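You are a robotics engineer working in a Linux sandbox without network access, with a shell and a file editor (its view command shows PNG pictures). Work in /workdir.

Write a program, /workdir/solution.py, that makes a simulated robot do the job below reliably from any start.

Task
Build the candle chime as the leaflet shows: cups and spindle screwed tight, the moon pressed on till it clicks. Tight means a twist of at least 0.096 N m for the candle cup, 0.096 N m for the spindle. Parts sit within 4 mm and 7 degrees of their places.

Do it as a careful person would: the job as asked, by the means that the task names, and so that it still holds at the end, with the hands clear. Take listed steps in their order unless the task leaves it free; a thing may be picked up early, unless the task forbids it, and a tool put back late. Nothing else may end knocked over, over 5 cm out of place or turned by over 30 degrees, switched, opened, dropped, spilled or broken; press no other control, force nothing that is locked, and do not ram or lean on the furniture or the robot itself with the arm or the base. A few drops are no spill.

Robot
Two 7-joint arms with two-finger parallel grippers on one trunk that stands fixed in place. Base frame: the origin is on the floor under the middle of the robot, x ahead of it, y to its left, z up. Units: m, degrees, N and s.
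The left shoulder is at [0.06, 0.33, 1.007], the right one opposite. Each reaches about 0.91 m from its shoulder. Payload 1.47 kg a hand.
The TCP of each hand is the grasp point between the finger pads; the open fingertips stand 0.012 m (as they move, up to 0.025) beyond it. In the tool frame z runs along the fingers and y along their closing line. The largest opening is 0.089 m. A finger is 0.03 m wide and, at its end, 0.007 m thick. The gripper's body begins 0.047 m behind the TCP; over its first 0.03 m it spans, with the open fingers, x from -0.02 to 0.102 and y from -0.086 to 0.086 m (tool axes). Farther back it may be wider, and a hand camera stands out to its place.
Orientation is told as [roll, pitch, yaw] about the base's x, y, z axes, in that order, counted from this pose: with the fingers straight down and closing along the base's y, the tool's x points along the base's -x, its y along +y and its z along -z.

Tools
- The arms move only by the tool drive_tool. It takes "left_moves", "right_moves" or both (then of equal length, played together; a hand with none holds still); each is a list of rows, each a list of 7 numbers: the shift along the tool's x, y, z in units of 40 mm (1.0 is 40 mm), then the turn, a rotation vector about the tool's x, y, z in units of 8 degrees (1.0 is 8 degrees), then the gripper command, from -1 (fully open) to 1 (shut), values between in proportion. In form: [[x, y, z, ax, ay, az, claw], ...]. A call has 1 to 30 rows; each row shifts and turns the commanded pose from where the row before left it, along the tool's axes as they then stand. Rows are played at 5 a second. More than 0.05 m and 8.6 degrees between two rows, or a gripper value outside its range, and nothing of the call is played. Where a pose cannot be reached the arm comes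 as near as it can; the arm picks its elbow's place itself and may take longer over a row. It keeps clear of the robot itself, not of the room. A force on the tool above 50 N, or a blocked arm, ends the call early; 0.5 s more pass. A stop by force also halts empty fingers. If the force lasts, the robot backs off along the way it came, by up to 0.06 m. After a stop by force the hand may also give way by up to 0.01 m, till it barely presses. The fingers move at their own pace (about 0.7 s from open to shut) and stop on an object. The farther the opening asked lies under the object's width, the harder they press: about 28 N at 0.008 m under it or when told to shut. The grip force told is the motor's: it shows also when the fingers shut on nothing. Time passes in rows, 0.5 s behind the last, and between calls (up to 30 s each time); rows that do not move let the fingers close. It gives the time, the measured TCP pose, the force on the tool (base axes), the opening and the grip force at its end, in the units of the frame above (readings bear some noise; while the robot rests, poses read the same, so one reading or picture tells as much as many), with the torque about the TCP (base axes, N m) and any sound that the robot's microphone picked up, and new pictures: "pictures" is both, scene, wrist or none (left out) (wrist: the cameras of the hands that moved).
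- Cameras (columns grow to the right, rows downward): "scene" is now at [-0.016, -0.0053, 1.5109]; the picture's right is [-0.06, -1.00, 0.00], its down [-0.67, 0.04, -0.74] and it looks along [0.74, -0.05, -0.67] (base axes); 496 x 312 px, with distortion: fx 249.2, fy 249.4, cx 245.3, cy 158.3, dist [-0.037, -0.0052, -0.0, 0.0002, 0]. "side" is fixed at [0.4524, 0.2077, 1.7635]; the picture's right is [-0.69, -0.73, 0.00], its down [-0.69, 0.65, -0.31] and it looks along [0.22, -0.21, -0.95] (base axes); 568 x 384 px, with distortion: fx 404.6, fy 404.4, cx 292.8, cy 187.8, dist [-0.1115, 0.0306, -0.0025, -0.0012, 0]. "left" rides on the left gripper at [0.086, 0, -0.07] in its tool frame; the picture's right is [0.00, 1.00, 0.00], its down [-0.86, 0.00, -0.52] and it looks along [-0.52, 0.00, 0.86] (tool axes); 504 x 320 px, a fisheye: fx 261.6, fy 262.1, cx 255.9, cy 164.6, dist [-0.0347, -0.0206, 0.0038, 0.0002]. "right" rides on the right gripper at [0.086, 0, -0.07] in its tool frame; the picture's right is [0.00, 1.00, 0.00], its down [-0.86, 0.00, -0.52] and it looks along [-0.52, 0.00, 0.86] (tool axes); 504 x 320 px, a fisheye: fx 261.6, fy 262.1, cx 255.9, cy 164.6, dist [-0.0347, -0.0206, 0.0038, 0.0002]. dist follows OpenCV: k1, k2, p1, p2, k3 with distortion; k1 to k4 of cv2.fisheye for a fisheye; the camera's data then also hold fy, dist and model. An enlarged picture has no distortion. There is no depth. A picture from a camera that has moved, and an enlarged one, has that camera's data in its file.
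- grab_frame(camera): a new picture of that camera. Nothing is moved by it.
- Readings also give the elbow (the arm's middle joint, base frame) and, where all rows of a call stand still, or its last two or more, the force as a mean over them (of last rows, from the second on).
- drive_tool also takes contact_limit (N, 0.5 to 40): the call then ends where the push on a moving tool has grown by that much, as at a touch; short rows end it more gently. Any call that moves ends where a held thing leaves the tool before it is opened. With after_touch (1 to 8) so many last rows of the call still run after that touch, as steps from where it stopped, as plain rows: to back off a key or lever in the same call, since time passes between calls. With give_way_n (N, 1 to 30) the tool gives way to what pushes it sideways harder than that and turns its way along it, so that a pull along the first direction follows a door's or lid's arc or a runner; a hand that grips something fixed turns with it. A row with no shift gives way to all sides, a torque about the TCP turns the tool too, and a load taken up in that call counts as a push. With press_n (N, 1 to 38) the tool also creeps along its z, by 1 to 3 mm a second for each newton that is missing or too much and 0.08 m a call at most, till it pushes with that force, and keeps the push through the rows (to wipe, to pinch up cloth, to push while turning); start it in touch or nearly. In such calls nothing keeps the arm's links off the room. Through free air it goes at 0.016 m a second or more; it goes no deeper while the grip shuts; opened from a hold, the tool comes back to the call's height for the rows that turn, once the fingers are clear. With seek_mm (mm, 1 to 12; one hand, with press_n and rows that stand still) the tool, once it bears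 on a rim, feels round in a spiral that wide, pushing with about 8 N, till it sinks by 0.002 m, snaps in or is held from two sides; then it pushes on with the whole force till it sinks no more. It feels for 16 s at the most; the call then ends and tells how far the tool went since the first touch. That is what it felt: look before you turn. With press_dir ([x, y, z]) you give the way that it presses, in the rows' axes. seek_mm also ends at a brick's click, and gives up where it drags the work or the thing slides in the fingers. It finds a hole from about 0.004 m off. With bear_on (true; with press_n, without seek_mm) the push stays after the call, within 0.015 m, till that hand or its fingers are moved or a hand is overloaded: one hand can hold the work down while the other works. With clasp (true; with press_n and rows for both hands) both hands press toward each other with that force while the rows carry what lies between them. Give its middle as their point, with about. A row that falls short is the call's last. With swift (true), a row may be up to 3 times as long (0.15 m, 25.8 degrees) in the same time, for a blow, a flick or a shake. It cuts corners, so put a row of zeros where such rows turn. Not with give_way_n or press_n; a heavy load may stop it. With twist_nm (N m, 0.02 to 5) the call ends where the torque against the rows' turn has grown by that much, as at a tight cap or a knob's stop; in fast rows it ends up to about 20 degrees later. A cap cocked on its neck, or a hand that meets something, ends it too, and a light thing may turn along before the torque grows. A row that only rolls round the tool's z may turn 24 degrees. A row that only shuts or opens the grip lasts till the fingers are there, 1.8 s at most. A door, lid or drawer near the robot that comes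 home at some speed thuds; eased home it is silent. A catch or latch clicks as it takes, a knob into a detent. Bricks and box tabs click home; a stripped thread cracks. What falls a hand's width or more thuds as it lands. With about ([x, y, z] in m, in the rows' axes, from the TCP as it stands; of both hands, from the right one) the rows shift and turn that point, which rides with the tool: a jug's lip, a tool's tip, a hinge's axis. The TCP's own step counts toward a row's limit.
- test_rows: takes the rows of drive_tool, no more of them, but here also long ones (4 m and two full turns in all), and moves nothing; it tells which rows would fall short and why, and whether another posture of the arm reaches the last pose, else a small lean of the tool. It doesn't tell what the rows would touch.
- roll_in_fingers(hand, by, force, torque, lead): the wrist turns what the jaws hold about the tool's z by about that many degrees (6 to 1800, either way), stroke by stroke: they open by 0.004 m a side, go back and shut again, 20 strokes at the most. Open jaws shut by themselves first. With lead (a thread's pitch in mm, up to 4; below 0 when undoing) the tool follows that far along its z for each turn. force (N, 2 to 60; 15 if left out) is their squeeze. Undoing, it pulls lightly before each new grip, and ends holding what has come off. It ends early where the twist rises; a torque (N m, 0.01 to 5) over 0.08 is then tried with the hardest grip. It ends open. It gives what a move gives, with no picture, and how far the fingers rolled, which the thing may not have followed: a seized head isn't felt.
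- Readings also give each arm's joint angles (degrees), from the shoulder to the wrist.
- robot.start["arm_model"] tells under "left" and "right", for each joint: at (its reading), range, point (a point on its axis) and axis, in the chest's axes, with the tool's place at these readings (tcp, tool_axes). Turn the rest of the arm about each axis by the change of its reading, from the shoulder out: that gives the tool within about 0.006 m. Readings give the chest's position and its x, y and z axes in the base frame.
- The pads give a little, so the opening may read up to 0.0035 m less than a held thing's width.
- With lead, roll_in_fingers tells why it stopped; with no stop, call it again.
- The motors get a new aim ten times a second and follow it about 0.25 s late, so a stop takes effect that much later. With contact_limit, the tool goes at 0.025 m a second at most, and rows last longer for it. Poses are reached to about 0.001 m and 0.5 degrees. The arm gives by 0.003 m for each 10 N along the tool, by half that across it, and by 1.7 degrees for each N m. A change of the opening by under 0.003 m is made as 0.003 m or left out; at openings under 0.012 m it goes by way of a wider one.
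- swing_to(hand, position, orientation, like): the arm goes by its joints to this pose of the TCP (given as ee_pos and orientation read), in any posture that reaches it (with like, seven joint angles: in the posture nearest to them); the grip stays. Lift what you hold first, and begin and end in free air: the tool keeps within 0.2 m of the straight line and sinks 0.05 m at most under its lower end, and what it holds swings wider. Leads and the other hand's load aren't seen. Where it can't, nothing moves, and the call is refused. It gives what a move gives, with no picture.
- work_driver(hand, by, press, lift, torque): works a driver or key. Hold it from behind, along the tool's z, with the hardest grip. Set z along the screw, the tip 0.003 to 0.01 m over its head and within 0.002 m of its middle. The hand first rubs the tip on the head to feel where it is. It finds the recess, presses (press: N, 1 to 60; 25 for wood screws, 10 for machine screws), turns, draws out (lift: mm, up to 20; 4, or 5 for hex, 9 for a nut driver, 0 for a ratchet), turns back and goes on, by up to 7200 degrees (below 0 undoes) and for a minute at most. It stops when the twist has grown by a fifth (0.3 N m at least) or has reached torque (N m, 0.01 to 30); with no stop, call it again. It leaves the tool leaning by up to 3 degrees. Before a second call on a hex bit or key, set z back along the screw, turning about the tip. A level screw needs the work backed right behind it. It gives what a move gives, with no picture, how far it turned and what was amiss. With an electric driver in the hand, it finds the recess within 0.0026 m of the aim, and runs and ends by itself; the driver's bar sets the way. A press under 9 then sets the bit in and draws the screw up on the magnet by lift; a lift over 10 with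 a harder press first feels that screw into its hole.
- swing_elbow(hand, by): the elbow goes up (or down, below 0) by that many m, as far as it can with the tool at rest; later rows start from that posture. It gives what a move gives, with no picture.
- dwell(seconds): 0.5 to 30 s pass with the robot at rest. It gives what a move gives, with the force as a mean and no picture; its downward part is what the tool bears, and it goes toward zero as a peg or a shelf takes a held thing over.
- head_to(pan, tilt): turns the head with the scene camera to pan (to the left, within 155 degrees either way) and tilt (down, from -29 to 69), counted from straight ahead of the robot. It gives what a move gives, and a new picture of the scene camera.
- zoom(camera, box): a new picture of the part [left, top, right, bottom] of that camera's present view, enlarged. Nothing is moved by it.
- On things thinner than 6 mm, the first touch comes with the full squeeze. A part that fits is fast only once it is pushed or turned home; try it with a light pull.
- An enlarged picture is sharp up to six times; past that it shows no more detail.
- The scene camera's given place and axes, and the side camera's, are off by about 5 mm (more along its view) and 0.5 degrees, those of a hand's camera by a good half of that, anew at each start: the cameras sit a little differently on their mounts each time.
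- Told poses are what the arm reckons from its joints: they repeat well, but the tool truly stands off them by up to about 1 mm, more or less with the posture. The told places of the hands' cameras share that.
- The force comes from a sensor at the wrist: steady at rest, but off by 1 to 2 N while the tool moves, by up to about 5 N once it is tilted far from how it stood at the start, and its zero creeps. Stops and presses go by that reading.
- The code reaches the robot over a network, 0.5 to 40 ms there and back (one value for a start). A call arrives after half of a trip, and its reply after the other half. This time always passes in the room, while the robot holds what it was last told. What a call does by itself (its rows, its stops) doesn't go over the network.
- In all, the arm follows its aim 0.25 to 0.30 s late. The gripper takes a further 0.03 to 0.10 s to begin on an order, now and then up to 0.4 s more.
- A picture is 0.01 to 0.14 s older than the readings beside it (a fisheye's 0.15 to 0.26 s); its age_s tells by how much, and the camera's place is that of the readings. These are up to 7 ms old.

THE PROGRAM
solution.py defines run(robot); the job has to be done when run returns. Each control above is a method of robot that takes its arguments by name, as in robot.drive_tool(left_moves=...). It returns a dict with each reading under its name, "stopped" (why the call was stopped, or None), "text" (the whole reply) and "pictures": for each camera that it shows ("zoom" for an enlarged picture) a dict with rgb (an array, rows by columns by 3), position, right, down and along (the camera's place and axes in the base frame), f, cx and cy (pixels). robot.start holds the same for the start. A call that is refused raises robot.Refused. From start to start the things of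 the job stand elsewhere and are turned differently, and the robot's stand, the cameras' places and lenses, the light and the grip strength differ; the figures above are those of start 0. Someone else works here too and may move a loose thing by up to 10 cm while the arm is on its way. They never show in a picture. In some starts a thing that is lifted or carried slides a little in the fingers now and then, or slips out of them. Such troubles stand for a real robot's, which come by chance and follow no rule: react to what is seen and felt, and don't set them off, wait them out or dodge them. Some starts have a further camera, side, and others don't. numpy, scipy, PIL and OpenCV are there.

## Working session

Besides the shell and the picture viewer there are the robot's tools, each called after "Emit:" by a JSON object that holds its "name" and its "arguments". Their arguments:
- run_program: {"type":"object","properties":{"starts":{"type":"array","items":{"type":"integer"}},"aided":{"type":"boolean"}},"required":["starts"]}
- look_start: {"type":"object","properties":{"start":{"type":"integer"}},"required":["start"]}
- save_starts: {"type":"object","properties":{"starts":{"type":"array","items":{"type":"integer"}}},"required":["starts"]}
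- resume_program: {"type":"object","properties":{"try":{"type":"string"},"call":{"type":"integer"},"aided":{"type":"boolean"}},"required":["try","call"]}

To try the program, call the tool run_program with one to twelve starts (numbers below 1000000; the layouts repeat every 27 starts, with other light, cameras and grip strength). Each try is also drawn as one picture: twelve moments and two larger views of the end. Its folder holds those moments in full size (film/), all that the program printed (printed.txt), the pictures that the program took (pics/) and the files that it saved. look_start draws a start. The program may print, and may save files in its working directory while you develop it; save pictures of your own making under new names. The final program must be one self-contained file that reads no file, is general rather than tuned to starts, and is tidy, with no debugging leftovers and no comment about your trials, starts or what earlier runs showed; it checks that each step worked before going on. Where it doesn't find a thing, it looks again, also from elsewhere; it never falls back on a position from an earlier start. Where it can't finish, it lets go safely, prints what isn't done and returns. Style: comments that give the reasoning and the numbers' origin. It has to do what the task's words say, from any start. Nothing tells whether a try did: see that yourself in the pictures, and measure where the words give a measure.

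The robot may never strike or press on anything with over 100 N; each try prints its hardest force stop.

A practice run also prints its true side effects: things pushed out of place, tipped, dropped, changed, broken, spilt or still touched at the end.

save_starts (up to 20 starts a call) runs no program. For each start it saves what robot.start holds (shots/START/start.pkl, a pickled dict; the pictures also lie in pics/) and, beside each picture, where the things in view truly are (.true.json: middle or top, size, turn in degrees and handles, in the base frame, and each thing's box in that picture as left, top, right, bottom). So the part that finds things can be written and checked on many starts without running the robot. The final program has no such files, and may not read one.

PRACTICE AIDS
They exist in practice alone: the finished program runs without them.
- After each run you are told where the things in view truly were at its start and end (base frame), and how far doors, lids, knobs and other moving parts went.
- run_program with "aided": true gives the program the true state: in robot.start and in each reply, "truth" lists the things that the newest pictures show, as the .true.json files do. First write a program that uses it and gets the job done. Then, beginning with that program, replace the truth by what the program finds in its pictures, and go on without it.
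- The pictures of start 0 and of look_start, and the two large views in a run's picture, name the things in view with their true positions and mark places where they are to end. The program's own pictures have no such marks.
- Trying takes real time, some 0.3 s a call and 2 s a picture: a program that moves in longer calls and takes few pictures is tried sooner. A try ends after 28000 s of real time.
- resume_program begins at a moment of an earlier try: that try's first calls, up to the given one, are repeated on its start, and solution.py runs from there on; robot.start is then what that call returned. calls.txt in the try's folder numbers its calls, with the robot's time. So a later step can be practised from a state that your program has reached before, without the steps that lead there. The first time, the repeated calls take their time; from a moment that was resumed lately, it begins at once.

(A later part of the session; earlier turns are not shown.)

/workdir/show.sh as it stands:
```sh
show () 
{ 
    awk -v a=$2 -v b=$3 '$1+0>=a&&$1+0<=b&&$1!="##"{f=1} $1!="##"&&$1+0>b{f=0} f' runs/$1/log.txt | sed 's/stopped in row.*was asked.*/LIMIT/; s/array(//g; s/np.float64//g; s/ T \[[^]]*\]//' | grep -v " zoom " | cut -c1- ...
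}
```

Emit:
{"name": "run_program", "arguments": {"starts": [33,34,35,36], "aided": true}}

```text
start 33: the program ran to its end; ended at 1906 s after 897 calls; force stops 0; side effects: none; picture: runs/030_start33/film.png
truly, at the start (base frame, m): chime candle middle [0.587, 0.29, 0.798], turned -90.0 degrees; chime candle middle [0.637, 0.29, 0.798], turned -90.0 degrees; chime candle middle [0.687, 0.29, 0.798], turned -90.0 degrees; chime candle middle [0.737, 0.29, 0.798], turned -90.0 degrees; chime column middle [0.667, 0.22, 0.819], turned -90.0 degrees; bell bar middle [0.837, -0.04, 0.776], turned -90.0 degrees; dome bell middle [0.702, 0.097, 0.757], turned 28.0 degrees; dome bell middle [0.51, -0.348, 0.748], turned 38.0 degrees; star carrier middle [0.782, -0.255, 0.769], turned -90.0 degrees; star striker middle [0.582, -0.375, 0.8], turned -105.0 degrees; star striker middle [0.642, -0.375, 0.8], turned -85.0 degrees; vane wheel middle [0.792, 0.2, 0.771], turned -90.0 degrees; candle cup middle [0.73, 0.337, 0.764], turned 80.0 degrees; candle cup middle [0.609, 0.097, 0.764], turned 176.0 degrees; candle cup middle [0.54, -0.208, 0.764], turned 6.0 degrees; candle cup middle [0.559, -0.272, 0.764], turned 107.0 degrees
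truly, at the end (base frame, m): chime candle middle [0.734, 0.002, 0.818], turned 92.0 degrees; chime candle middle [0.734, -0.084, 0.818], turned -136.0 degrees; chime candle middle [0.648, 0.003, 0.818], turned -81.0 degrees; chime candle middle [0.648, -0.083, 0.818], turned -58.0 degrees; chime column middle [0.691, -0.04, 0.825], turned -1.0 degrees; bell bar middle [0.691, -0.04, 0.894], turned -91.0 degrees; dome bell middle [0.69, -0.091, 0.893], turned 134.0 degrees; dome bell middle [0.693, 0.012, 0.893], turned -36.0 degrees; star carrier middle [0.682, -0.023, 0.962], turned 29.0 degrees; star striker middle [0.769, -0.042, 0.95], turned 89.0 degrees; star striker middle [0.654, 0.028, 0.95], turned -93.0 degrees; star striker middle [0.651, -0.107, 0.95], turned 88.0 degrees; vane wheel middle [0.692, -0.04, 0.981], turned -89.0 degrees; candle cup middle [0.648, -0.083, 0.773], turned 144.0 degrees; candle cup middle [0.735, 0.002, 0.773], turned -68.0 degrees; candle cup middle [0.734, -0.084, 0.773], turned -84.0 degrees
built 19 t 1905.8 calls 897 wall 2758

start 34: the program ran to its end; ended at 2089 s after 991 calls; force stops 0; side effects: none; picture: runs/030_start34/film.png
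truly, at the start (base frame, m): chime candle middle [0.587, 0.34, 0.798], turned -90.0 degrees; chime candle middle [0.637, 0.34, 0.798], turned -90.0 degrees; chime candle middle [0.687, 0.34, 0.798], turned -90.0 degrees; chime candle middle [0.737, 0.34, 0.798], turned -90.0 degrees; chime column middle [0.667, 0.27, 0.819], turned -90.0 degrees; bell bar middle [0.837, 0.01, 0.776], turned -90.0 degrees; dome bell middle [0.678, 0.175, 0.757], turned -124.0 degrees; dome bell middle [0.523, -0.261, 0.753], turned 110.0 degrees; star carrier middle [0.782, -0.205, 0.769], turned -90.0 degrees; star striker middle [0.582, -0.325, 0.8], turned -105.0 degrees; star striker middle [0.642, -0.325, 0.8], turned -85.0 degrees; star striker middle [0.702, -0.325, 0.8], turned -65.0 degrees; vane wheel middle [0.792, 0.25, 0.771], turned -90.0 degrees; candle cup middle [0.602, 0.432, 0.755], turned 107.0 degrees; candle cup middle [0.509, 0.246, 0.755], turned 150.0 degrees; candle cup middle [0.553, -0.138, 0.764], turned -148.0 degrees
truly, at the end (base frame, m): chime candle middle [0.736, 0.052, 0.818], turned 122.0 degrees; chime candle middle [0.736, -0.034, 0.818], turned -139.0 degrees; chime candle middle [0.65, 0.052, 0.818], turned -113.0 degrees; chime candle middle [0.65, -0.034, 0.818], turned -128.0 degrees; chime column middle [0.693, 0.009, 0.825], turned 180.0 degrees; bell bar middle [0.693, 0.009, 0.894], turned -91.0 degrees; dome bell middle [0.691, -0.043, 0.893], turned -144.0 degrees; dome bell middle [0.694, 0.06, 0.893], turned 34.0 degrees; star carrier middle [0.683, 0.026, 0.962], turned 29.0 degrees; star striker middle [0.77, 0.008, 0.95], turned -91.0 degrees; star striker middle [0.655, 0.077, 0.95], turned 89.0 degrees; star striker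 middle [0.653, -0.058, 0.95], turned 89.0 degrees; vane wheel middle [0.693, 0.009, 0.981], turned -136.0 degrees; candle cup middle [0.65, -0.034, 0.773], turned 177.0 degrees; candle cup middle [0.65, 0.052, 0.773], turned 93.0 degrees; candle cup middle [0.736, 0.052, 0.773], turned 89.0 degrees
call 202 trouble: the cup has left the fingers
call 724 trouble: the star carrier has left the fingers
built 19 t 2088.6 calls 991 wall 3058

start 35: the program ran to its end; ended at 2106 s after 1119 calls; force stops 0; side effects: none; picture: runs/030_start35/film.png
truly, at the start (base frame, m): chime candle middle [0.587, 0.19, 0.798], turned -90.0 degrees; chime candle middle [0.637, 0.19, 0.798], turned -90.0 degrees; chime candle middle [0.687, 0.19, 0.798], turned -90.0 degrees; chime candle middle [0.737, 0.19, 0.798], turned -90.0 degrees; chime column middle [0.667, 0.12, 0.819], turned -90.0 degrees; bell bar middle [0.837, -0.14, 0.776], turned -90.0 degrees; dome bell middle [0.717, -0.008, 0.757], turned -49.0 degrees; dome bell middle [0.527, -0.366, 0.754], turned -123.0 degrees; star carrier middle [0.782, -0.355, 0.769], turned -90.0 degrees; star striker middle [0.582, -0.475, 0.8], turned -105.0 degrees; star striker middle [0.642, -0.475, 0.8], turned -85.0 degrees; vane wheel middle [0.792, 0.1, 0.771], turned -90.0 degrees; candle cup middle [0.728, 0.269, 0.755], turned 102.0 degrees; candle cup middle [0.685, 0.05, 0.764], turned 27.0 degrees; candle cup middle [0.681, -0.277, 0.764], turned 179.0 degrees; candle cup middle [0.603, -0.374, 0.764], turned 123.0 degrees
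truly, at the end (base frame, m): chime candle middle [0.735, -0.097, 0.818], turned -116.0 degrees; chime candle middle [0.734, -0.183, 0.818], turned -88.0 degrees; chime candle middle [0.65, -0.097, 0.818], turned -142.0 degrees; chime candle middle [0.648, -0.182, 0.818], turned -133.0 degrees; chime column middle [0.692, -0.142, 0.825], turned -179.0 degrees; bell bar middle [0.692, -0.143, 0.894], turned -84.0 degrees; dome bell middle [0.697, -0.194, 0.892], turned 56.0 degrees; dome bell middle [0.678, 0.01, 0.757], turned -44.0 degrees; star carrier middle [0.782, -0.355, 0.769], turned -90.0 degrees; star striker middle [0.582, -0.475, 0.8], turned -105.0 degrees; star striker middle [0.642, -0.475, 0.8], turned -85.0 degrees; star striker middle [0.702, -0.475, 0.8], turned -65.0 degrees; vane wheel middle [0.792, 0.1, 0.771], turned -90.0 degrees; candle cup middle [0.648, -0.183, 0.773], turned 160.0 degrees; candle cup middle [0.735, -0.098, 0.773], turned -5.0 degrees; candle cup middle [0.734, -0.184, 0.773], turned -163.0 degrees
call 709 trouble: the bell has left the fingers
call 805 trouble: the bell does not go into its seat
call 912 trouble: the bell does not go into its seat
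call 1009 trouble: the bell does not go into its seat
call 1111 trouble: the bell does not go into its seat
FAILED fit bell
built 12 t 2105.6 calls 1119 wall 3284

start 36: the program ran to its end; ended at 2076 s after 984 calls; force stops 0; side effects: none; picture: runs/030_start36/film.png
truly, at the start (base frame, m): chime candle middle [0.587, 0.19, 0.798], turned -90.0 degrees; chime candle middle [0.637, 0.19, 0.798], turned -90.0 degrees; chime candle middle [0.687, 0.19, 0.798], turned -90.0 degrees; chime candle middle [0.737, 0.19, 0.798], turned -90.0 degrees; chime column middle [0.667, 0.12, 0.819], turned -90.0 degrees; bell bar middle [0.837, -0.14, 0.776], turned -90.0 degrees; dome bell middle [0.569, -0.003, 0.757], turned 122.0 degrees; dome bell middle [0.524, -0.267, 0.754], turned -43.0 degrees; star carrier middle [0.782, -0.355, 0.769], turned -90.0 degrees; star striker middle [0.582, -0.475, 0.8], turned -105.0 degrees; star striker middle [0.642, -0.475, 0.8], turned -85.0 degrees; star striker middle [0.702, -0.475, 0.8], turned -65.0 degrees; vane wheel middle [0.792, 0.1, 0.771], turned -90.0 degrees; candle cup middle [0.659, 0.293, 0.755], turned 24.0 degrees; candle cup middle [0.705, 0.052, 0.764], turned -134.0 degrees; candle cup middle [0.66, -0.345, 0.764], turned -96.0 degrees
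truly, at the end (base frame, m): chime candle middle [0.735, -0.098, 0.818], turned -116.0 degrees; chime candle middle [0.735, -0.185, 0.818], turned -18.0 degrees; chime candle middle [0.65, -0.097, 0.818], turned -143.0 degrees; chime candle middle [0.648, -0.184, 0.818], turned -45.0 degrees; chime column middle [0.692, -0.141, 0.825], turned 179.0 degrees; bell bar middle [0.692, -0.141, 0.894], turned -91.0 degrees; dome bell middle [0.693, -0.089, 0.893], turned 12.0 degrees; dome bell middle [0.692, -0.193, 0.893], turned -131.0 degrees; star carrier middle [0.683, -0.124, 0.962], turned 29.0 degrees; star striker middle [0.77, -0.142, 0.95], turned -92.0 degrees; star striker middle [0.655, -0.073, 0.95], turned 92.0 degrees; star striker middle [0.651, -0.208, 0.95], turned 90.0 degrees; vane wheel middle [0.692, -0.141, 0.981], turned -45.0 degrees; candle cup middle [0.648, -0.183, 0.773], turned -53.0 degrees; candle cup middle [0.736, -0.098, 0.773], turned 129.0 degrees; candle cup middle [0.65, -0.097, 0.773], turned -38.0 degrees
built 19 t 2076.4 calls 984 wall 3010
```

```bash
cd /workdir; . ./show.sh; grep -c leant runs/030*/log.txt; grep -n "====" runs/030_start35/log.txt | tail -8; show 030_start35 660 810 200 | grep -v "^[0-9]* t .* [lr] [0-9]*  p" 
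```

```text
runs/030_start33/log.txt:0
runs/030_start34/log.txt:0
runs/030_start35/log.txt:0
runs/030_start36/log.txt:0
608:## ======== fit spindle t 895.2 wall 1366
645:## ======== screw spindle t 941.4 wall 1416
772:## ======== fit candle t 1169.9 wall 1761
808:## ======== fit candle t 1219.8 wall 1827
856:## ======== fit candle t 1300.2 wall 1927
888:## ======== fit candle t 1331.4 wall 1966
921:## ======== fit bell t 1370.8 wall 2011
959:## ======== fit bell t 1430.3 wall 2080
## measure   {'base': (0.83, 654), 'cup': (0.73, 621), 'cand': (0.8, 553)} base [ 691.65 -139.9   749.07] -0.6 ('held', [-0.7,  0.7,  1.4,  0.3, -0.7,  0.5]), -0.0) obs [[ 0.2, -0.8,  0.5])]
663 t 1365.2 l 8 {'contact_limit': 3} p [0.6373, -0.1809, 0.869] F [0.0, -1.3, 0.5] w 0.0125 j [36, 51, 16, 70, -61, 42, 81]  
664 t 1366.3 l 3 {'contact_limit': 3} p [0.6376, -0.1805, 0.8595] F [-0.3, -0.9, -0.1] w 0.0125 j [37, 52, 16, 70, -62, 42, 81]  
665 t 1368.1 l 6 {'contact_limit': 3} p [0.6376, -0.181, 0.8563] F [-0.7, -0.5, 2.4] w 0.0125 j [37, 52, 15, 70, -62, 42, 82]  
## seated 0.2 0.0
## measure   {'base': (0.82, 860), 'cup': (0.55, 922)} base [ 691.81 -139.8   748.65] -0.5 obs [[-0. , -0.5,  1.4])]
## check candle 0.76 evidence 172 [ 0.03  0.01 -0.59] [-0.42  0.22 -0.  ]
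## ======== fit bell t 1370.8 wall 2011
## recognise bell 0.44 [-0.01  0.04  1.  ] [-0.03  0.03  1.  ]
## refind bell 0.71 [718.47  -8.85 757.1 ] tilt 2.5 yaw 0
## plan bell right w 35.5 cost 1.8 lean 32 head [-21.  79.] centre [0.  0.  6.7] op 48
## refind bell 0.57 [717.88  -8.89 756.58] tilt 3.5 yaw 0
677 t 1400.9 r 12 {'contact_limit': 5} p [0.7168, -0.0086, 0.7792] F [0.3, -0.2, -0.7] w 0.0472 j [37, 53, -9, 78, -40, 33, 85]  
## measure   {'base': (0.83, 338), 'colu': (0.79, 175), 'bell': (0.64, 494)} base [ 692.82 -140.73  749.46] -0.7 ('lean', [ 0. , -0.1])) ('held', [-0.8,  0.5, -1. , -0.4, -4.6, -0.2]), 0.0) obs [[-1.3
## measure   {'base': (0.81, 329), 'colu': (0.78, 189), 'bell': (0.67, 501)} base [ 692.77 -139.31  749.81] -0.8 ('lean', [ 0.1, -0.1])) ('held', [-0.9,  0.5, -0.8, -0.6, -5.1, -0.5]), 0.0) obs [[-0.4
691 t 1423.5 r 8 {'contact_limit': 3} p [0.6903, -0.193, 0.9367] F [0.9, -0.5, 0.0] w 0.0347 j [-3, 30, 6, 88, 38, 60, -96]  
692 t 1425.4 r 7 {'contact_limit': 3} p [0.69, -0.1925, 0.9182] F [1.0, -0.6, -0.2] w 0.0347 j [-3, 32, 7, 89, 39, 58, -97]  
693 t 1427.5 r 6 {'contact_limit': 3} p [0.6905, -0.1932, 0.9141] F [0.9, -0.7, 0.8] w 0.0347 j [-3, 32, 7, 89, 39, 57, -98] LIMIT
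## seated -0.1 0.0
## measure   {'base': (0.85, 434), 'colu': (0.82, 260), 'bell': (0.56, 887)} base [ 692.48 -140.64  750.04] -0.9 ('lean', [ 0.1, -0.1])) obs [[-1. , -0.7,  1.3])]
## check bell 0.68 evidence 196 [0.5  0.44 0.65] [ 1.02  2.02 -0.01]
## ======== fit bell t 1430.3 wall 2080
## recognise bell 0.24 [-0.26 -0.05  0.96] [-0.3  -0.02  0.95]
## refind bell 0.62 [ 525.26 -366.54  753.8 ] tilt 16.0 yaw -3
## plan bell right w 35.5 cost 0.8 lean -44 head [  2. 130.] centre [0.  0.  5.3] op 50
## refind bell 0.56 [ 525.04 -366.66  753.35] tilt 18.9 yaw -3
705 t 1455.0 r 12 {'contact_limit': 5} p [0.5241, -0.3663, 0.7728] F [0.0, 0.4, 0.1] w 0.0475 j [11, 35, -17, 102, 8, 69, -11]  
## TROUBLE the bell has left the fingers
## measure   {'base': (0.78, 594), 'colu': (0.76, 276), 'bell': (0.68, 283)} base [ 691.53 -140.59  748.64] -1.6 ('lean', [ 0. , -0.2])) obs [[-0.3,  0.7, -0.6])]
## check bell None evidence 0 [0. 0. 0.] [0. 0. 0.]
## recognise bell 0.45 [-0.04 -0.08  1.  ] [ 0.01 -0.11  0.99]
## refind bell 0.64 [ 514.75 -428.08  753.03] tilt 5.2 yaw 0
## plan bell right w 35.5 cost 0.9 lean 43 head [ 27. -53.] centre [0.  0.  5.6] op 50
## refind bell 0.46 [ 515.11 -428.    753.61] tilt 5.5 yaw 0
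738 t 1520.5 r 12 {'contact_limit': 5} p [0.5091, -0.432, 0.773] F [1.7, -0.8, -0.4] w 0.0495 j [28, 26, -53, 142, 110, 55, -140]  
## measure   {'base': (0.77, 366), 'colu': (0.8, 447), 'bell': (0.37, 739)} base [ 692.29 -140.53  748.79] -0.8 ('lean', [ 0.1, -0.3])) ('held', [-0.9, -0.2,  0.5, -0.7, -5.4, -0.8]), 0.0) obs [[-1.1,
## measure   {'base': (0.78, 368), 'colu': (0.79, 459), 'bell': (0.41, 771)} base [ 692.11 -140.81  750.35] -0.5 ('lean', [ 0. , -1.1])) ('held', [ -0.8,   0.1,   0.1,   1.5, -10.7,   1.8]), 0.0) obs 
752 t 1545.4 r 7 {'contact_limit': 3} p [0.6896, -0.0842, 0.9359] F [0.2, 0.3, -1.5] w 0.036 j [62, 50, -41, 74, -24, 64, 96]  
753 t 1546.7 r 7 {'contact_limit': 3} p [0.6901, -0.0833, 0.9327] F [0.4, 0.5, 0.0] w 0.036 j [62, 51, -41, 74, -24, 64, 96] LIMIT
## stall 19.2 [-0.01  0.55  1.35]
755 t 1548.9 r 6 {'contact_limit': 3} p [0.69, -0.0839, 0.9324] F [0.2, 0.8, -0.3] w 0.036 j [62, 51, -41, 74, -24, 63, 96] LIMIT
## stall 18.7 [-0.08  0.49  0.96]
757 t 1551.2 r 5 {'contact_limit': 3} p [0.6902, -0.0839, 0.9321] F [0.1, 0.6, 0.0] w 0.036 j [62, 50, -41, 74, -25, 63, 97] LIMIT
## stall 18.4 [-0.09  0.57  1.08]
759 t 1553.4 r 5 {'contact_limit': 3} p [0.6902, -0.0838, 0.9318] F [0.4, 1.0, 0.3] w 0.036 j [62, 50, -41, 74, -25, 63, 97] LIMIT
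## stall 18.8 [0.07 0.94 1.31]
761 t 1555.7 r 5 {'contact_limit': 3} p [0.6896, -0.0837, 0.9319] F [0.5, 1.0, 0.9] w 0.036 j [62, 50, -42, 75, -25, 63, 97] LIMIT
## stall 18.9 [0.1  0.93 1.79]
## measure   {'base': (0.92, 222), 'colu': (0.89, 257), 'bell': (0.49, 263)} base [ 692.12 -140.94  749.31] -0.7 ('lean', [-0.2, -1.5])) ('held', [-0.5,  0.4,  0.4,  0.3, -7.2,  0.3]), 0.0) obs [[-0.7
## measure   {'base': (0.92, 184), 'colu': (0.91, 276), 'bell': (0.53, 277)} base [ 692.09 -140.88  748.53] -0.7 ('lean', [-0.5, -2. ])) ('held', [-0.4,  0.4,  0.3,  0.5, -6. ,  0.7]), 0.0) obs [[-1.1
773 t 1572.4 r 9 {'contact_limit': 3} p [0.6878, -0.09, 0.9362] F [0.1, 0.0, -1.3] w 0.036 j [61, 46, -40, 78, -22, 60, 95]  
774 t 1573.6 r 7 {'contact_limit': 3} p [0.6875, -0.0893, 0.9338] F [0.4, 0.5, 0.1] w 0.036 j [61, 46, -40, 78, -22, 59, 96] LIMIT
## stall 20.4 [0.11 0.58 1.37]
776 t 1575.7 r 6 {'contact_limit': 3} p [0.6879, -0.0895, 0.9336] F [0.2, 0.5, 0.2] w 0.036 j [61, 46, -40, 78, -22, 60, 96] LIMIT
## stall 20.6 [0.27 0.89 1.64]
778 t 1578.0 r 6 {'contact_limit': 3} p [0.6873, -0.0892, 0.9335] F [0.3, 0.9, 0.6] w 0.036 j [61, 46, -40, 79, -23, 59, 96] LIMIT
## stall 20.5 [0.27 0.86 1.62]
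780 t 1580.2 r 6 {'contact_limit': 3} p [0.6874, -0.0896, 0.9337] F [0.3, 0.9, 0.2] w 0.036 j [61, 46, -40, 79, -23, 59, 96] LIMIT
## stall 20.3 [0.19 0.62 1.55]
782 t 1582.4 r 6 {'contact_limit': 3} p [0.6875, -0.0898, 0.9337] F [0.3, 0.9, 1.0] w 0.036 j [61, 46, -40, 79, -23, 59, 96] LIMIT
## stall 20.2 [0.14 0.78 2.29]
## measure   {'base': (0.8, 338), 'colu': (0.79, 272), 'bell': (0.58, 707)} base [ 692.15 -140.83  747.97] -0.5 ('lean', [-0.4, -2.1])) ('held', [-4.2, -0.1,  5. , -0.5, -4.6, -0.4]), 0.0) obs [[2.7, 
## measure   {'base': (0.8, 356), 'colu': (0.8, 314), 'bell': (0.6, 514)} base [ 692.39 -140.29  747.01] -0.4 ('lean', [-0.2, -2.3])) ('held', [-4.1, -0.2,  5. ,  2.2, -1.9,  2.2]), 0.0) obs [[2.6, 1.
794 t 1600.8 r 10 {'contact_limit': 3} p [0.688, -0.0919, 0.9395] F [0.3, 0.0, -1.2] w 0.036 j [58, 44, -37, 78, -20, 60, 90]  
795 t 1602.3 r 7 {'contact_limit': 3} p [0.6886, -0.0909, 0.9344] F [0.3, 0.3, -0.3] w 0.036 j [58, 44, -37, 78, -20, 59, 91] LIMIT
## stall 16.3 [-0.09  0.26  0.99]
797 t 1604.5 r 5 {'contact_limit': 3} p [0.6877, -0.0907, 0.9343] F [0.6, 0.6, 0.4] w 0.036 j [58, 44, -37, 79, -20, 59, 91] LIMIT
## stall 16.1 [0.08 0.56 1.45]
799 t 1606.8 r 5 {'contact_limit': 3} p [0.688, -0.0901, 0.934] F [0.2, 0.4, 0.3] w 0.036 j [58, 44, -37, 78, -20, 59, 91] LIMIT
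## stall 16.3 [0.   0.78 1.45]
801 t 1609.0 r 4 {'contact_limit': 3} p [0.688, -0.0905, 0.9343] F [0.3, 0.8, 0.4] w 0.036 j [58, 44, -37, 78, -20, 59, 91] LIMIT
## stall 16.2 [-0.08  0.73  1.4 ]
803 t 1611.2 r 5 {'contact_limit': 3} p [0.688, -0.0902, 0.9342] F [0.1, 0.4, 0.2] w 0.036 j [58, 44, -37, 79, -20, 59, 91] LIMIT
## stall 16.3 [-0.03  0.64  1.28]
## TROUBLE the bell does not go into its seat
808 swing_elbow {'hand': 'right', 'by': 0.015140668726249196} 1625.1 [63, 42, -22, 98, -52, 32, 101] [0.5917, 0.0722, 0.8124] 
810 t 1631.1 r 17 {'contact_limit': 3} p [0.5925, 0.0731, 0.7828] F [0.8, -0.5, -0.7] w 0.036 j [63, 46, -23, 96, -53, 29, 104] LIMIT
```

```bash
cd /workdir; cat m2.py; ls runs/030_start35/v07* runs/030_start35/v08* runs/030_start35/v09* | xargs -n1 basename | tr '\n' ' '; . ./show.sh; show 030_start35 705 750 200; show 030_start35 806 1119 220 | grep "^##" | grep -v stall
```

```text
import sys
from PIL import Image
fs=sys.argv[1:]; ims=[Image.open(f) for f in fs]
o=Image.new('RGB',(2016,504*((len(fs)+1)//2)))
for k,i in enumerate(ims):
    s=min(1008/i.width,504/i.height); o.paste(i.resize((int(i.width*s),int(i.height*s))),(k%2*1008,k//2*504))
o.save('/workdir/o.png')
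v0703_refind.jpg v0730_check.jpg v0730_measure.jpg v0732_refind.jpg v0736_refind.jpg v0746_measure.jpg v0750_measure.jpg v0767_measure.jpg v0771_measure.jpg v0788_measure.jpg v0792_measure.jpg v0833_check.jpg v0833_measure.jpg v0835_refind.jpg v0841_refind.jpg v0844_refind.jpg v0853_measure.jpg v0857_measure.jpg v0874_measure.jpg v0878_measure.jpg v0895_measure.jpg v0899_measure.jpg v0935_check.jpg v0935_measure.jpg v0937_refind.jpg v0941_refind.jpg v0950_measure.jpg v0954_measure.jpg v0971_measure.jpg v0975_measure.jpg v0992_measure.jpg v0996_measure.jpg 705 t 1455.0 r 12 {'contact_limit': 5} p [0.5241, -0.3663, 0.7728] F [0.0, 0.4, 0.1] w 0.0475 j [11, 35, -17, 102, 8, 69, -11]  
706 t 1456.2 r 1  p [0.5241, -0.3663, 0.7728] F [0.03, 0.25, 0.26] w 0.036 j [11, 35, -17, 102, 8, 69, -11]  
707 t 1457.3 r 3  p [0.5246, -0.3673, 0.7885] F [-0.2, -0.4, -0.3] w 0.036 j [11, 33, -17, 102, 7, 71, -11]  
708 t 1461.1 l 10  p [0.7544, 0.0581, 0.9288] F [0.0, 2.8, 1.7] w 0.0251 j [-13, 57, 39, 66, 31, 53, -52]  
709 t 1464.1 r 24  p [0.5463, -0.3857, 0.8833] F [-0.2, 0.4, 0.0] w 0.0267 j [14, 28, -16, 95, -8, 81, -25] stopped in row 5 (right hand): the held thing left the tool; the commanded pose is now the m
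## TROUBLE the bell has left the fingers
710 t 1466.8 r 10  p [0.5674, -0.3716, 0.932] F [-0.38, 0.24, 0.11] w 0.0495 j [14, 30, -16, 84, -8, 91, -26]  
711 t 1469.6 l 10  p [0.5898, 0.3967, 1.0467] F [0.1, 0.4, -0.3] w 0.0251 j [-20, 11, 14, 90, -3, 79, -5]  
712 t 1471.3 r 5  p [0.5902, -0.396, 1.0477] F [-0.3, -0.3, 0.0] w 0.0495 j [10, 12, -19, 90, 4, 79, -10]  
716 t 1474.0 l 10  p [0.6312, 0.1597, 1.1287] F [-0.11, -0.58, -0.02] w 0.0251 j [-2, 9, 23, 87, -11, 65, 23]  
718 t 1477.0 l 11  p [0.6465, -0.1238, 1.1261] F [-0.3, 0.11, 0.68] w 0.0251 j [18, 32, 30, 66, -20, 51, 46]  
720 t 1480.4 l 14  p [0.5896, 0.3964, 1.048] F [0.1, 0.4, -0.4] w 0.0251 j [-22, 11, 16, 90, -3, 79, -5]  
721 t 1482.3 r 6  p [0.633, -0.4017, 1.1388] F [0.83, -0.58, -0.08] w 0.0495 j [6, 6, -20, 88, 17, 69, -15]  
723 t 1484.8 r 9  p [0.6387, -0.1839, 1.1388] F [0.5, -0.35, -0.18] w 0.0495 j [21, 8, -8, 87, 2, 65, 13]  
725 t 1486.6 r 6  p [0.5896, -0.3964, 1.0468] F [0.0, -0.3, -0.3] w 0.0495 j [7, 11, -16, 91, 3, 78, -10]  
726 t 1494.5 l 15  p [0.6418, -0.0186, 0.8996] F [0.22, 1.15, 0.92] w 0.0251 j [2, 41, 30, 83, 10, 50, 17]  
727 t 1497.2 r 9  p [0.6597, -0.2215, 0.9605] F [0.93, -0.08, 0.34] w 0.0495 j [6, 32, -9, 78, 35, 79, -7]  
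## measure   {'base': (0.78, 594), 'colu': (0.76, 276), 'bell': (0.68, 283)} base [ 691.53 -140.59  748.64] -1.6 ('lean', [ 0. , -0.2])) obs [[-0.3,  0.7, -0.6])]
## check bell None evidence 0 [0. 0. 0.] [0. 0. 0.]
731 t 1502.1 r 11  p [0.4875, -0.4116, 0.8355] F [-1.01, 0.2, -0.19] w 0.0495 j [23, 29, -24, 107, -15, 77, 21]  
## recognise bell 0.45 [-0.04 -0.08  1.  ] [ 0.01 -0.11  0.99]
## refind bell 0.64 [ 514.75 -428.08  753.03] tilt 5.2 yaw 0
## plan bell right w 35.5 cost 0.9 lean 43 head [ 27. -53.] centre [0.  0.  5.6] op 50
733 t 1511.6 l 12  p [0.5905, 0.3961, 1.0443] F [0.1, -0.1, -0.1] w 0.0251 j [-23, 12, 18, 90, -3, 78, -5]  
734 t 1512.4 r 1  p [0.4876, -0.4119, 0.8355] F [-0.44, 0.53, 0.0] w 0.0495 j [23, 29, -24, 107, -15, 77, 21]  
735 t 1516.7 r 18  p [0.4748, -0.4525, 0.8095] F [1.53, -0.56, -0.51] w 0.0495 j [32, 13, -62, 147, 96, 49, -136]  
## refind bell 0.46 [ 515.11 -428.    753.61] tilt 5.5 yaw 0
737 t 1517.6 r 1  p [0.4785, -0.4496, 0.8042] F [1.0, -0.6, -0.6] w 0.0495 j [31, 15, -60, 147, 100, 51, -138]  
738 t 1520.5 r 12 {'contact_limit': 5} p [0.5091, -0.432, 0.773] F [1.7, -0.8, -0.4] w 0.0495 j [28, 26, -53, 142, 110, 55, -140]  
739 t 1521.5 r 1  p [0.5091, -0.432, 0.7729] F [1.34, -0.77, -0.41] w 0.036 j [28, 26, -53, 142, 110, 55, -140]  
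740 t 1522.6 r 3  p [0.5085, -0.4317, 0.7878] F [1.2, -0.9, -0.9] w 0.036 j [30, 22, -54, 143, 107, 52, -138]  
741 t 1527.0 l 13  p [0.6263, 0.1392, 0.9561] F [0.2, 1.7, 1.3] w 0.0251 j [-19, 12, 29, 122, 92, 37, 13]  
742 t 1536.5 r 30  p [0.6907, -0.0856, 0.953] F [0.2, 0.4, -1.2] w 0.036 j [58, 45, -38, 73, -18, 63, 91]  
743 t 1537.7 r 3  p [0.6908, -0.086, 0.953] F [0.16, -0.09, -1.29] w 0.036 j [58, 45, -38, 73, -18, 63, 91]  
## measure   {'base': (0.77, 366), 'colu': (0.8, 447), 'bell': (0.37, 739)} base [ 692.29 -140.53  748.79] -0.8 ('lean', [ 0.1, -0.3])) ('held', [-0.9, -0.2,  0.5, -0.7, -5.4, -0.8]), 0.0) obs [[-1.1,
747 t 1540.8 r 6  p [0.6902, -0.0841, 0.943] F [0.15, 0.07, -1.49] w 0.036 j [61, 47, -40, 76, -22, 61, 96]  
## measure   {'base': (0.78, 368), 'colu': (0.79, 459), 'bell': (0.41, 771)} base [ 692.11 -140.81  750.35] -0.5 ('lean', [ 0. , -1.1])) ('held', [ -0.8,   0.1,   0.1,   1.5, -10.7,   1.8]), 0.0) obs 
## measure   {'base': (0.79, 772), 'colu': (0.77, 706), 'bell': (0.66, 211)} base [ 691.62 -140.41  748.89] -0.2 ('lean', [-0. , -2.3])) obs [[ 0.5,  0.8, -0. ])]
## check bell None evidence 0 [0. 0. 0.] [0. 0. 0.]
## recognise bell 0.47 [-0.04  0.07  1.  ] [ 0.02 -0.14  0.99]
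## refind bell 0.64 [594.65  70.37 761.76] tilt 3.9 yaw 0
## plan bell left w 35.5 cost 0.6 lean 36 head [ 66. -65.] centre [0.  0.  5.5] op 49
## refind bell 0.56 [597.07  70.65 766.79] tilt 4.2 yaw 0
## plan bell left w 35.5 cost 0.5 lean 35 head [-125.  -64.] centre [0.  0.  4.5] op 49
## refind bell 0.45 [597.15  70.67 766.89] tilt 4.2 yaw 0
## measure   {'base': (0.86, 290), 'colu': (0.78, 183), 'bell': (0.52, 353)} base [ 691.39 -139.9   749.37] -0.3 ('lean', [-0.1, -2.3])) ('held', [-0.2,  0.4,  0.6,  0. , -7.2,  0.1]), -0.0) obs [[-0.1,  0.4,  0.1])]
## measure   {'base': (0.86, 287), 'colu': (0.8, 188), 'bell': (0.55, 356)} base [ 691.28 -140.25  750.06] -0.2 ('lean', [ 0. , -2.2])) ('held', [ 0.1,  0.4,  0.4,  0.5, -6.2,  0.2]), -0.0) obs [[-0.2,  1.1, -0.3])]
## measure   {'base': (0.79, 307), 'colu': (0.78, 181), 'bell': (0.4, 420)} base [ 692.17 -141.31  750.22] -0.3 ('lean', [-0. , -1.8])) ('held', [-1.2,  0.4,  3.1, -1.2, -1.4, -0.9]), -0.0) obs [[-0. ,  0.3,  0.2])]
## measure   {'base': (0.8, 304), 'colu': (0.77, 180), 'bell': (0.49, 433)} base [ 691.9  -140.48  749.6 ] -0.5 ('lean', [-0.3, -1.7])) ('held', [-4.1, -0. ,  4.9, -1.2,  5.9, -1. ]), -0.0) obs [[0.5, 0.7, 1.2])]
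## measure   {'base': (0.86, 385), 'colu': (0.8, 166), 'bell': (0.49, 455)} base [ 691.4  -140.24  749.16] -0.2 ('lean', [ 0. , -1.2])) ('held', [-4.2, -0. ,  4.9, -0.1,  5.8, -0.1]), -0.0) obs [[-1.1,  1. ,  1. ])]
## measure   {'base': (0.84, 373), 'colu': (0.77, 169), 'bell': (0.52, 452)} base [ 691.97 -140.    748.72] 0.1 ('lean', [-0.2, -0. ])) ('held', [-4.1, -0. ,  4.8, -0.1,  5.2, -0.2]), -0.0) obs [[-0.4,  1.2,  1.5])]
## TROUBLE the bell does not go into its seat
## measure   {'base': (0.72, 754), 'colu': (0.75, 536), 'bell': (0.64, 253)} base [ 691.96 -140.65  748.03] 0.6 ('lean', [-0. , -0.1])) obs [[ 0.6, -0.7, -0.6])]
## check bell None evidence 0 [0. 0. 0.] [0. 0. 0.]
## recognise bell 0.42 [0.03 0.07 1.  ] [0.03 0.08 1.  ]
## refind bell 0.62 [670.35   6.77 765.38] tilt 4.7 yaw 0
## plan bell left w 35.5 cost 0.3 lean 40 head [-77. -73.] centre [0. 0. 5.] op 51
## refind bell 0.52 [670.19   6.79 765.71] tilt 5.4 yaw 0
## measure   {'base': (0.8, 272), 'colu': (0.76, 181), 'bell': (0.49, 514)} base [ 691.79 -141.63  747.7 ] 0.1 ('lean', [-0.1, -0.2])) ('held', [-2.3,  0.6,  4.5, -1. ,  1.3, -0.9]), -0.0) obs [[-0.2,  1.6,  0.1])]
## measure   {'base': (0.81, 284), 'colu': (0.76, 183), 'bell': (0.51, 532)} base [ 692.18 -141.12  748.14] -0.2 ('lean', [-0.3, -0.4])) ('held', [-1.7,  0.6,  3. , -0.6, -2.5, -0.5]), -0.0) obs [[-0.3,  1.2, -0.1])]
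## measure   {'base': (0.77, 257), 'colu': (0.76, 176), 'bell': (0.5, 594)} base [ 692.59 -141.59  747.57] 0.1 ('lean', [-0.3,  0.1])) ('held', [-2.8,  0.1,  4.9,  1.4,  0.4,  1. ]), -0.0) obs [[-0.5,  0.7,  1.3])]
## measure   {'base': (0.79, 274), 'colu': (0.77, 185), 'bell': (0.56, 599)} base [ 691.96 -140.38  748.37] 0.6 ('lean', [-0.5,  0.1])) ('held', [-1.6,  0.4,  2.8,  0.8, -2.2,  0.5]), -0.0) obs [[-0.5, -0.6,  1. ])]
## measure   {'base': (0.83, 303), 'colu': (0.79, 271), 'bell': (0.5, 363)} base [ 691.35 -140.97  748.36] -0.2 ('lean', [-0.1,  0.3])) ('held', [-1.6,  0.4,  2.9,  0.7, -3.6,  0.5]), -0.0) obs [[1.5, 0.7, 0.3])]
## measure   {'base': (0.84, 319), 'colu': (0.8, 273), 'bell': (0.49, 355)} base [ 692.13 -141.09  748.22] -0.2 ('lean', [-0.7,  0.2])) ('held', [-1.4,  0.4,  2.6,  0.6, -3.7,  0.5]), -0.0) obs [[ 1.7, -0.2,  0.2])]
## TROUBLE the bell does not go into its seat
## measure   {'base': (0.8, 537), 'colu': (0.74, 218), 'bell': (0.61, 219)} base [ 691.57 -139.71  749.19] 0.1 ('lean', [-0. , -0.2])) obs [[-1.1, -0.2, -0.1])]
## check bell None evidence 0 [0. 0. 0.] [0. 0. 0.]
## recognise bell 0.47 [-0.06  0.05  1.  ] [ 0.04 -0.13  0.99]
## refind bell 0.61 [599.09   1.31 762.5 ] tilt 4.8 yaw 0
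## plan bell left w 35.5 cost 0.9 lean 35 head [-99. -69.] centre [0.  0.  5.6] op 43
## refind bell 0.53 [598.77   1.23 761.98] tilt 4.9 yaw 0
## measure   {'base': (0.85, 76), 'colu': (0.83, 191), 'bell': (0.4, 406)} base [ 692.27 -142.02  749.05] 1.0 ('lean', [-0.2,  0.3])) ('held', [-0. ,  0.4, -0.6, -0.4, -2.7, -0. ]), 0.0) obs [[0.3, 0.7, 0.4])]
## measure   {'base': (0.93, 72), 'colu': (0.8, 189), 'bell': (0.45, 431)} base [ 692.54 -141.98  748.64] 1.8 ('lean', [-0.4,  0. ])) ('held', [-3.1,  0.2,  1.4,  0.1,  2.8, -0.2]), 0.0) obs [[0.9, 0.7, 0.3])]
## measure   {'base': (0.8, 334), 'colu': (0.75, 256), 'bell': (0.46, 381)} base [ 691.28 -140.06  749.25] 1.2 ('lean', [-0.1, -0.1])) ('held', [-0.8,  0.4, -0.1,  0.9, -5.2,  0.6]), 0.0) obs [[0.8, 0.7, 0.4])]
## measure   {'base': (0.78, 329), 'colu': (0.75, 256), 'bell': (0.42, 329)} base [ 691.44 -142.59  748.75] 0.5 ('lean', [-0.2,  0.3])) ('held', [ -3.1,   0.5,  -0.7,   0.1, -12.9,   0.1]), 0.0) obs [[ 1.2, -0.8,  0. ])]
## measure   {'base': (0.78, 330), 'colu': (0.73, 165), 'bell': (0.57, 554)} base [ 691.85 -140.23  748.66] 0.0 ('lean', [ 0.1, -1.7])) ('held', [-3.6,  0.6, -0.3,  0.8,  1.1,  0.8]), 0.0) obs [[-0.1, -0.2, -0.3])]
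## measure   {'base': (0.78, 298), 'colu': (0.76, 164), 'bell': (0.5, 594)} base [ 690.99 -139.6   748.38] 0.3 ('lean', [ 0.1, -1.9])) ('held', [-0.1,  0.5, -0.5, -0.2, -6.8, -0.1]), 0.0) obs [[-0.3, -0.5, -0.1])]
## TROUBLE the bell does not go into its seat
```

```bash
cd /workdir; R=runs/030_start35; python3 - <<'E'
from PIL import Image
R='/workdir/runs/030_start35/'
fs=['v0732_refind.jpg','v0736_refind.jpg','v0746_measure.jpg','v0750_measure.jpg']
ims=[Image.open(R+f) for f in fs]; print([i.size for i in ims])
E
python3 m2.py $R/v0732_refind.jpg $R/v0736_refind.jpg $R/v0746_measure.jpg $R/v0750_measure.jpg
```

```text
[(504, 504), (1008, 504), (1512, 504), (1512, 504)]
```

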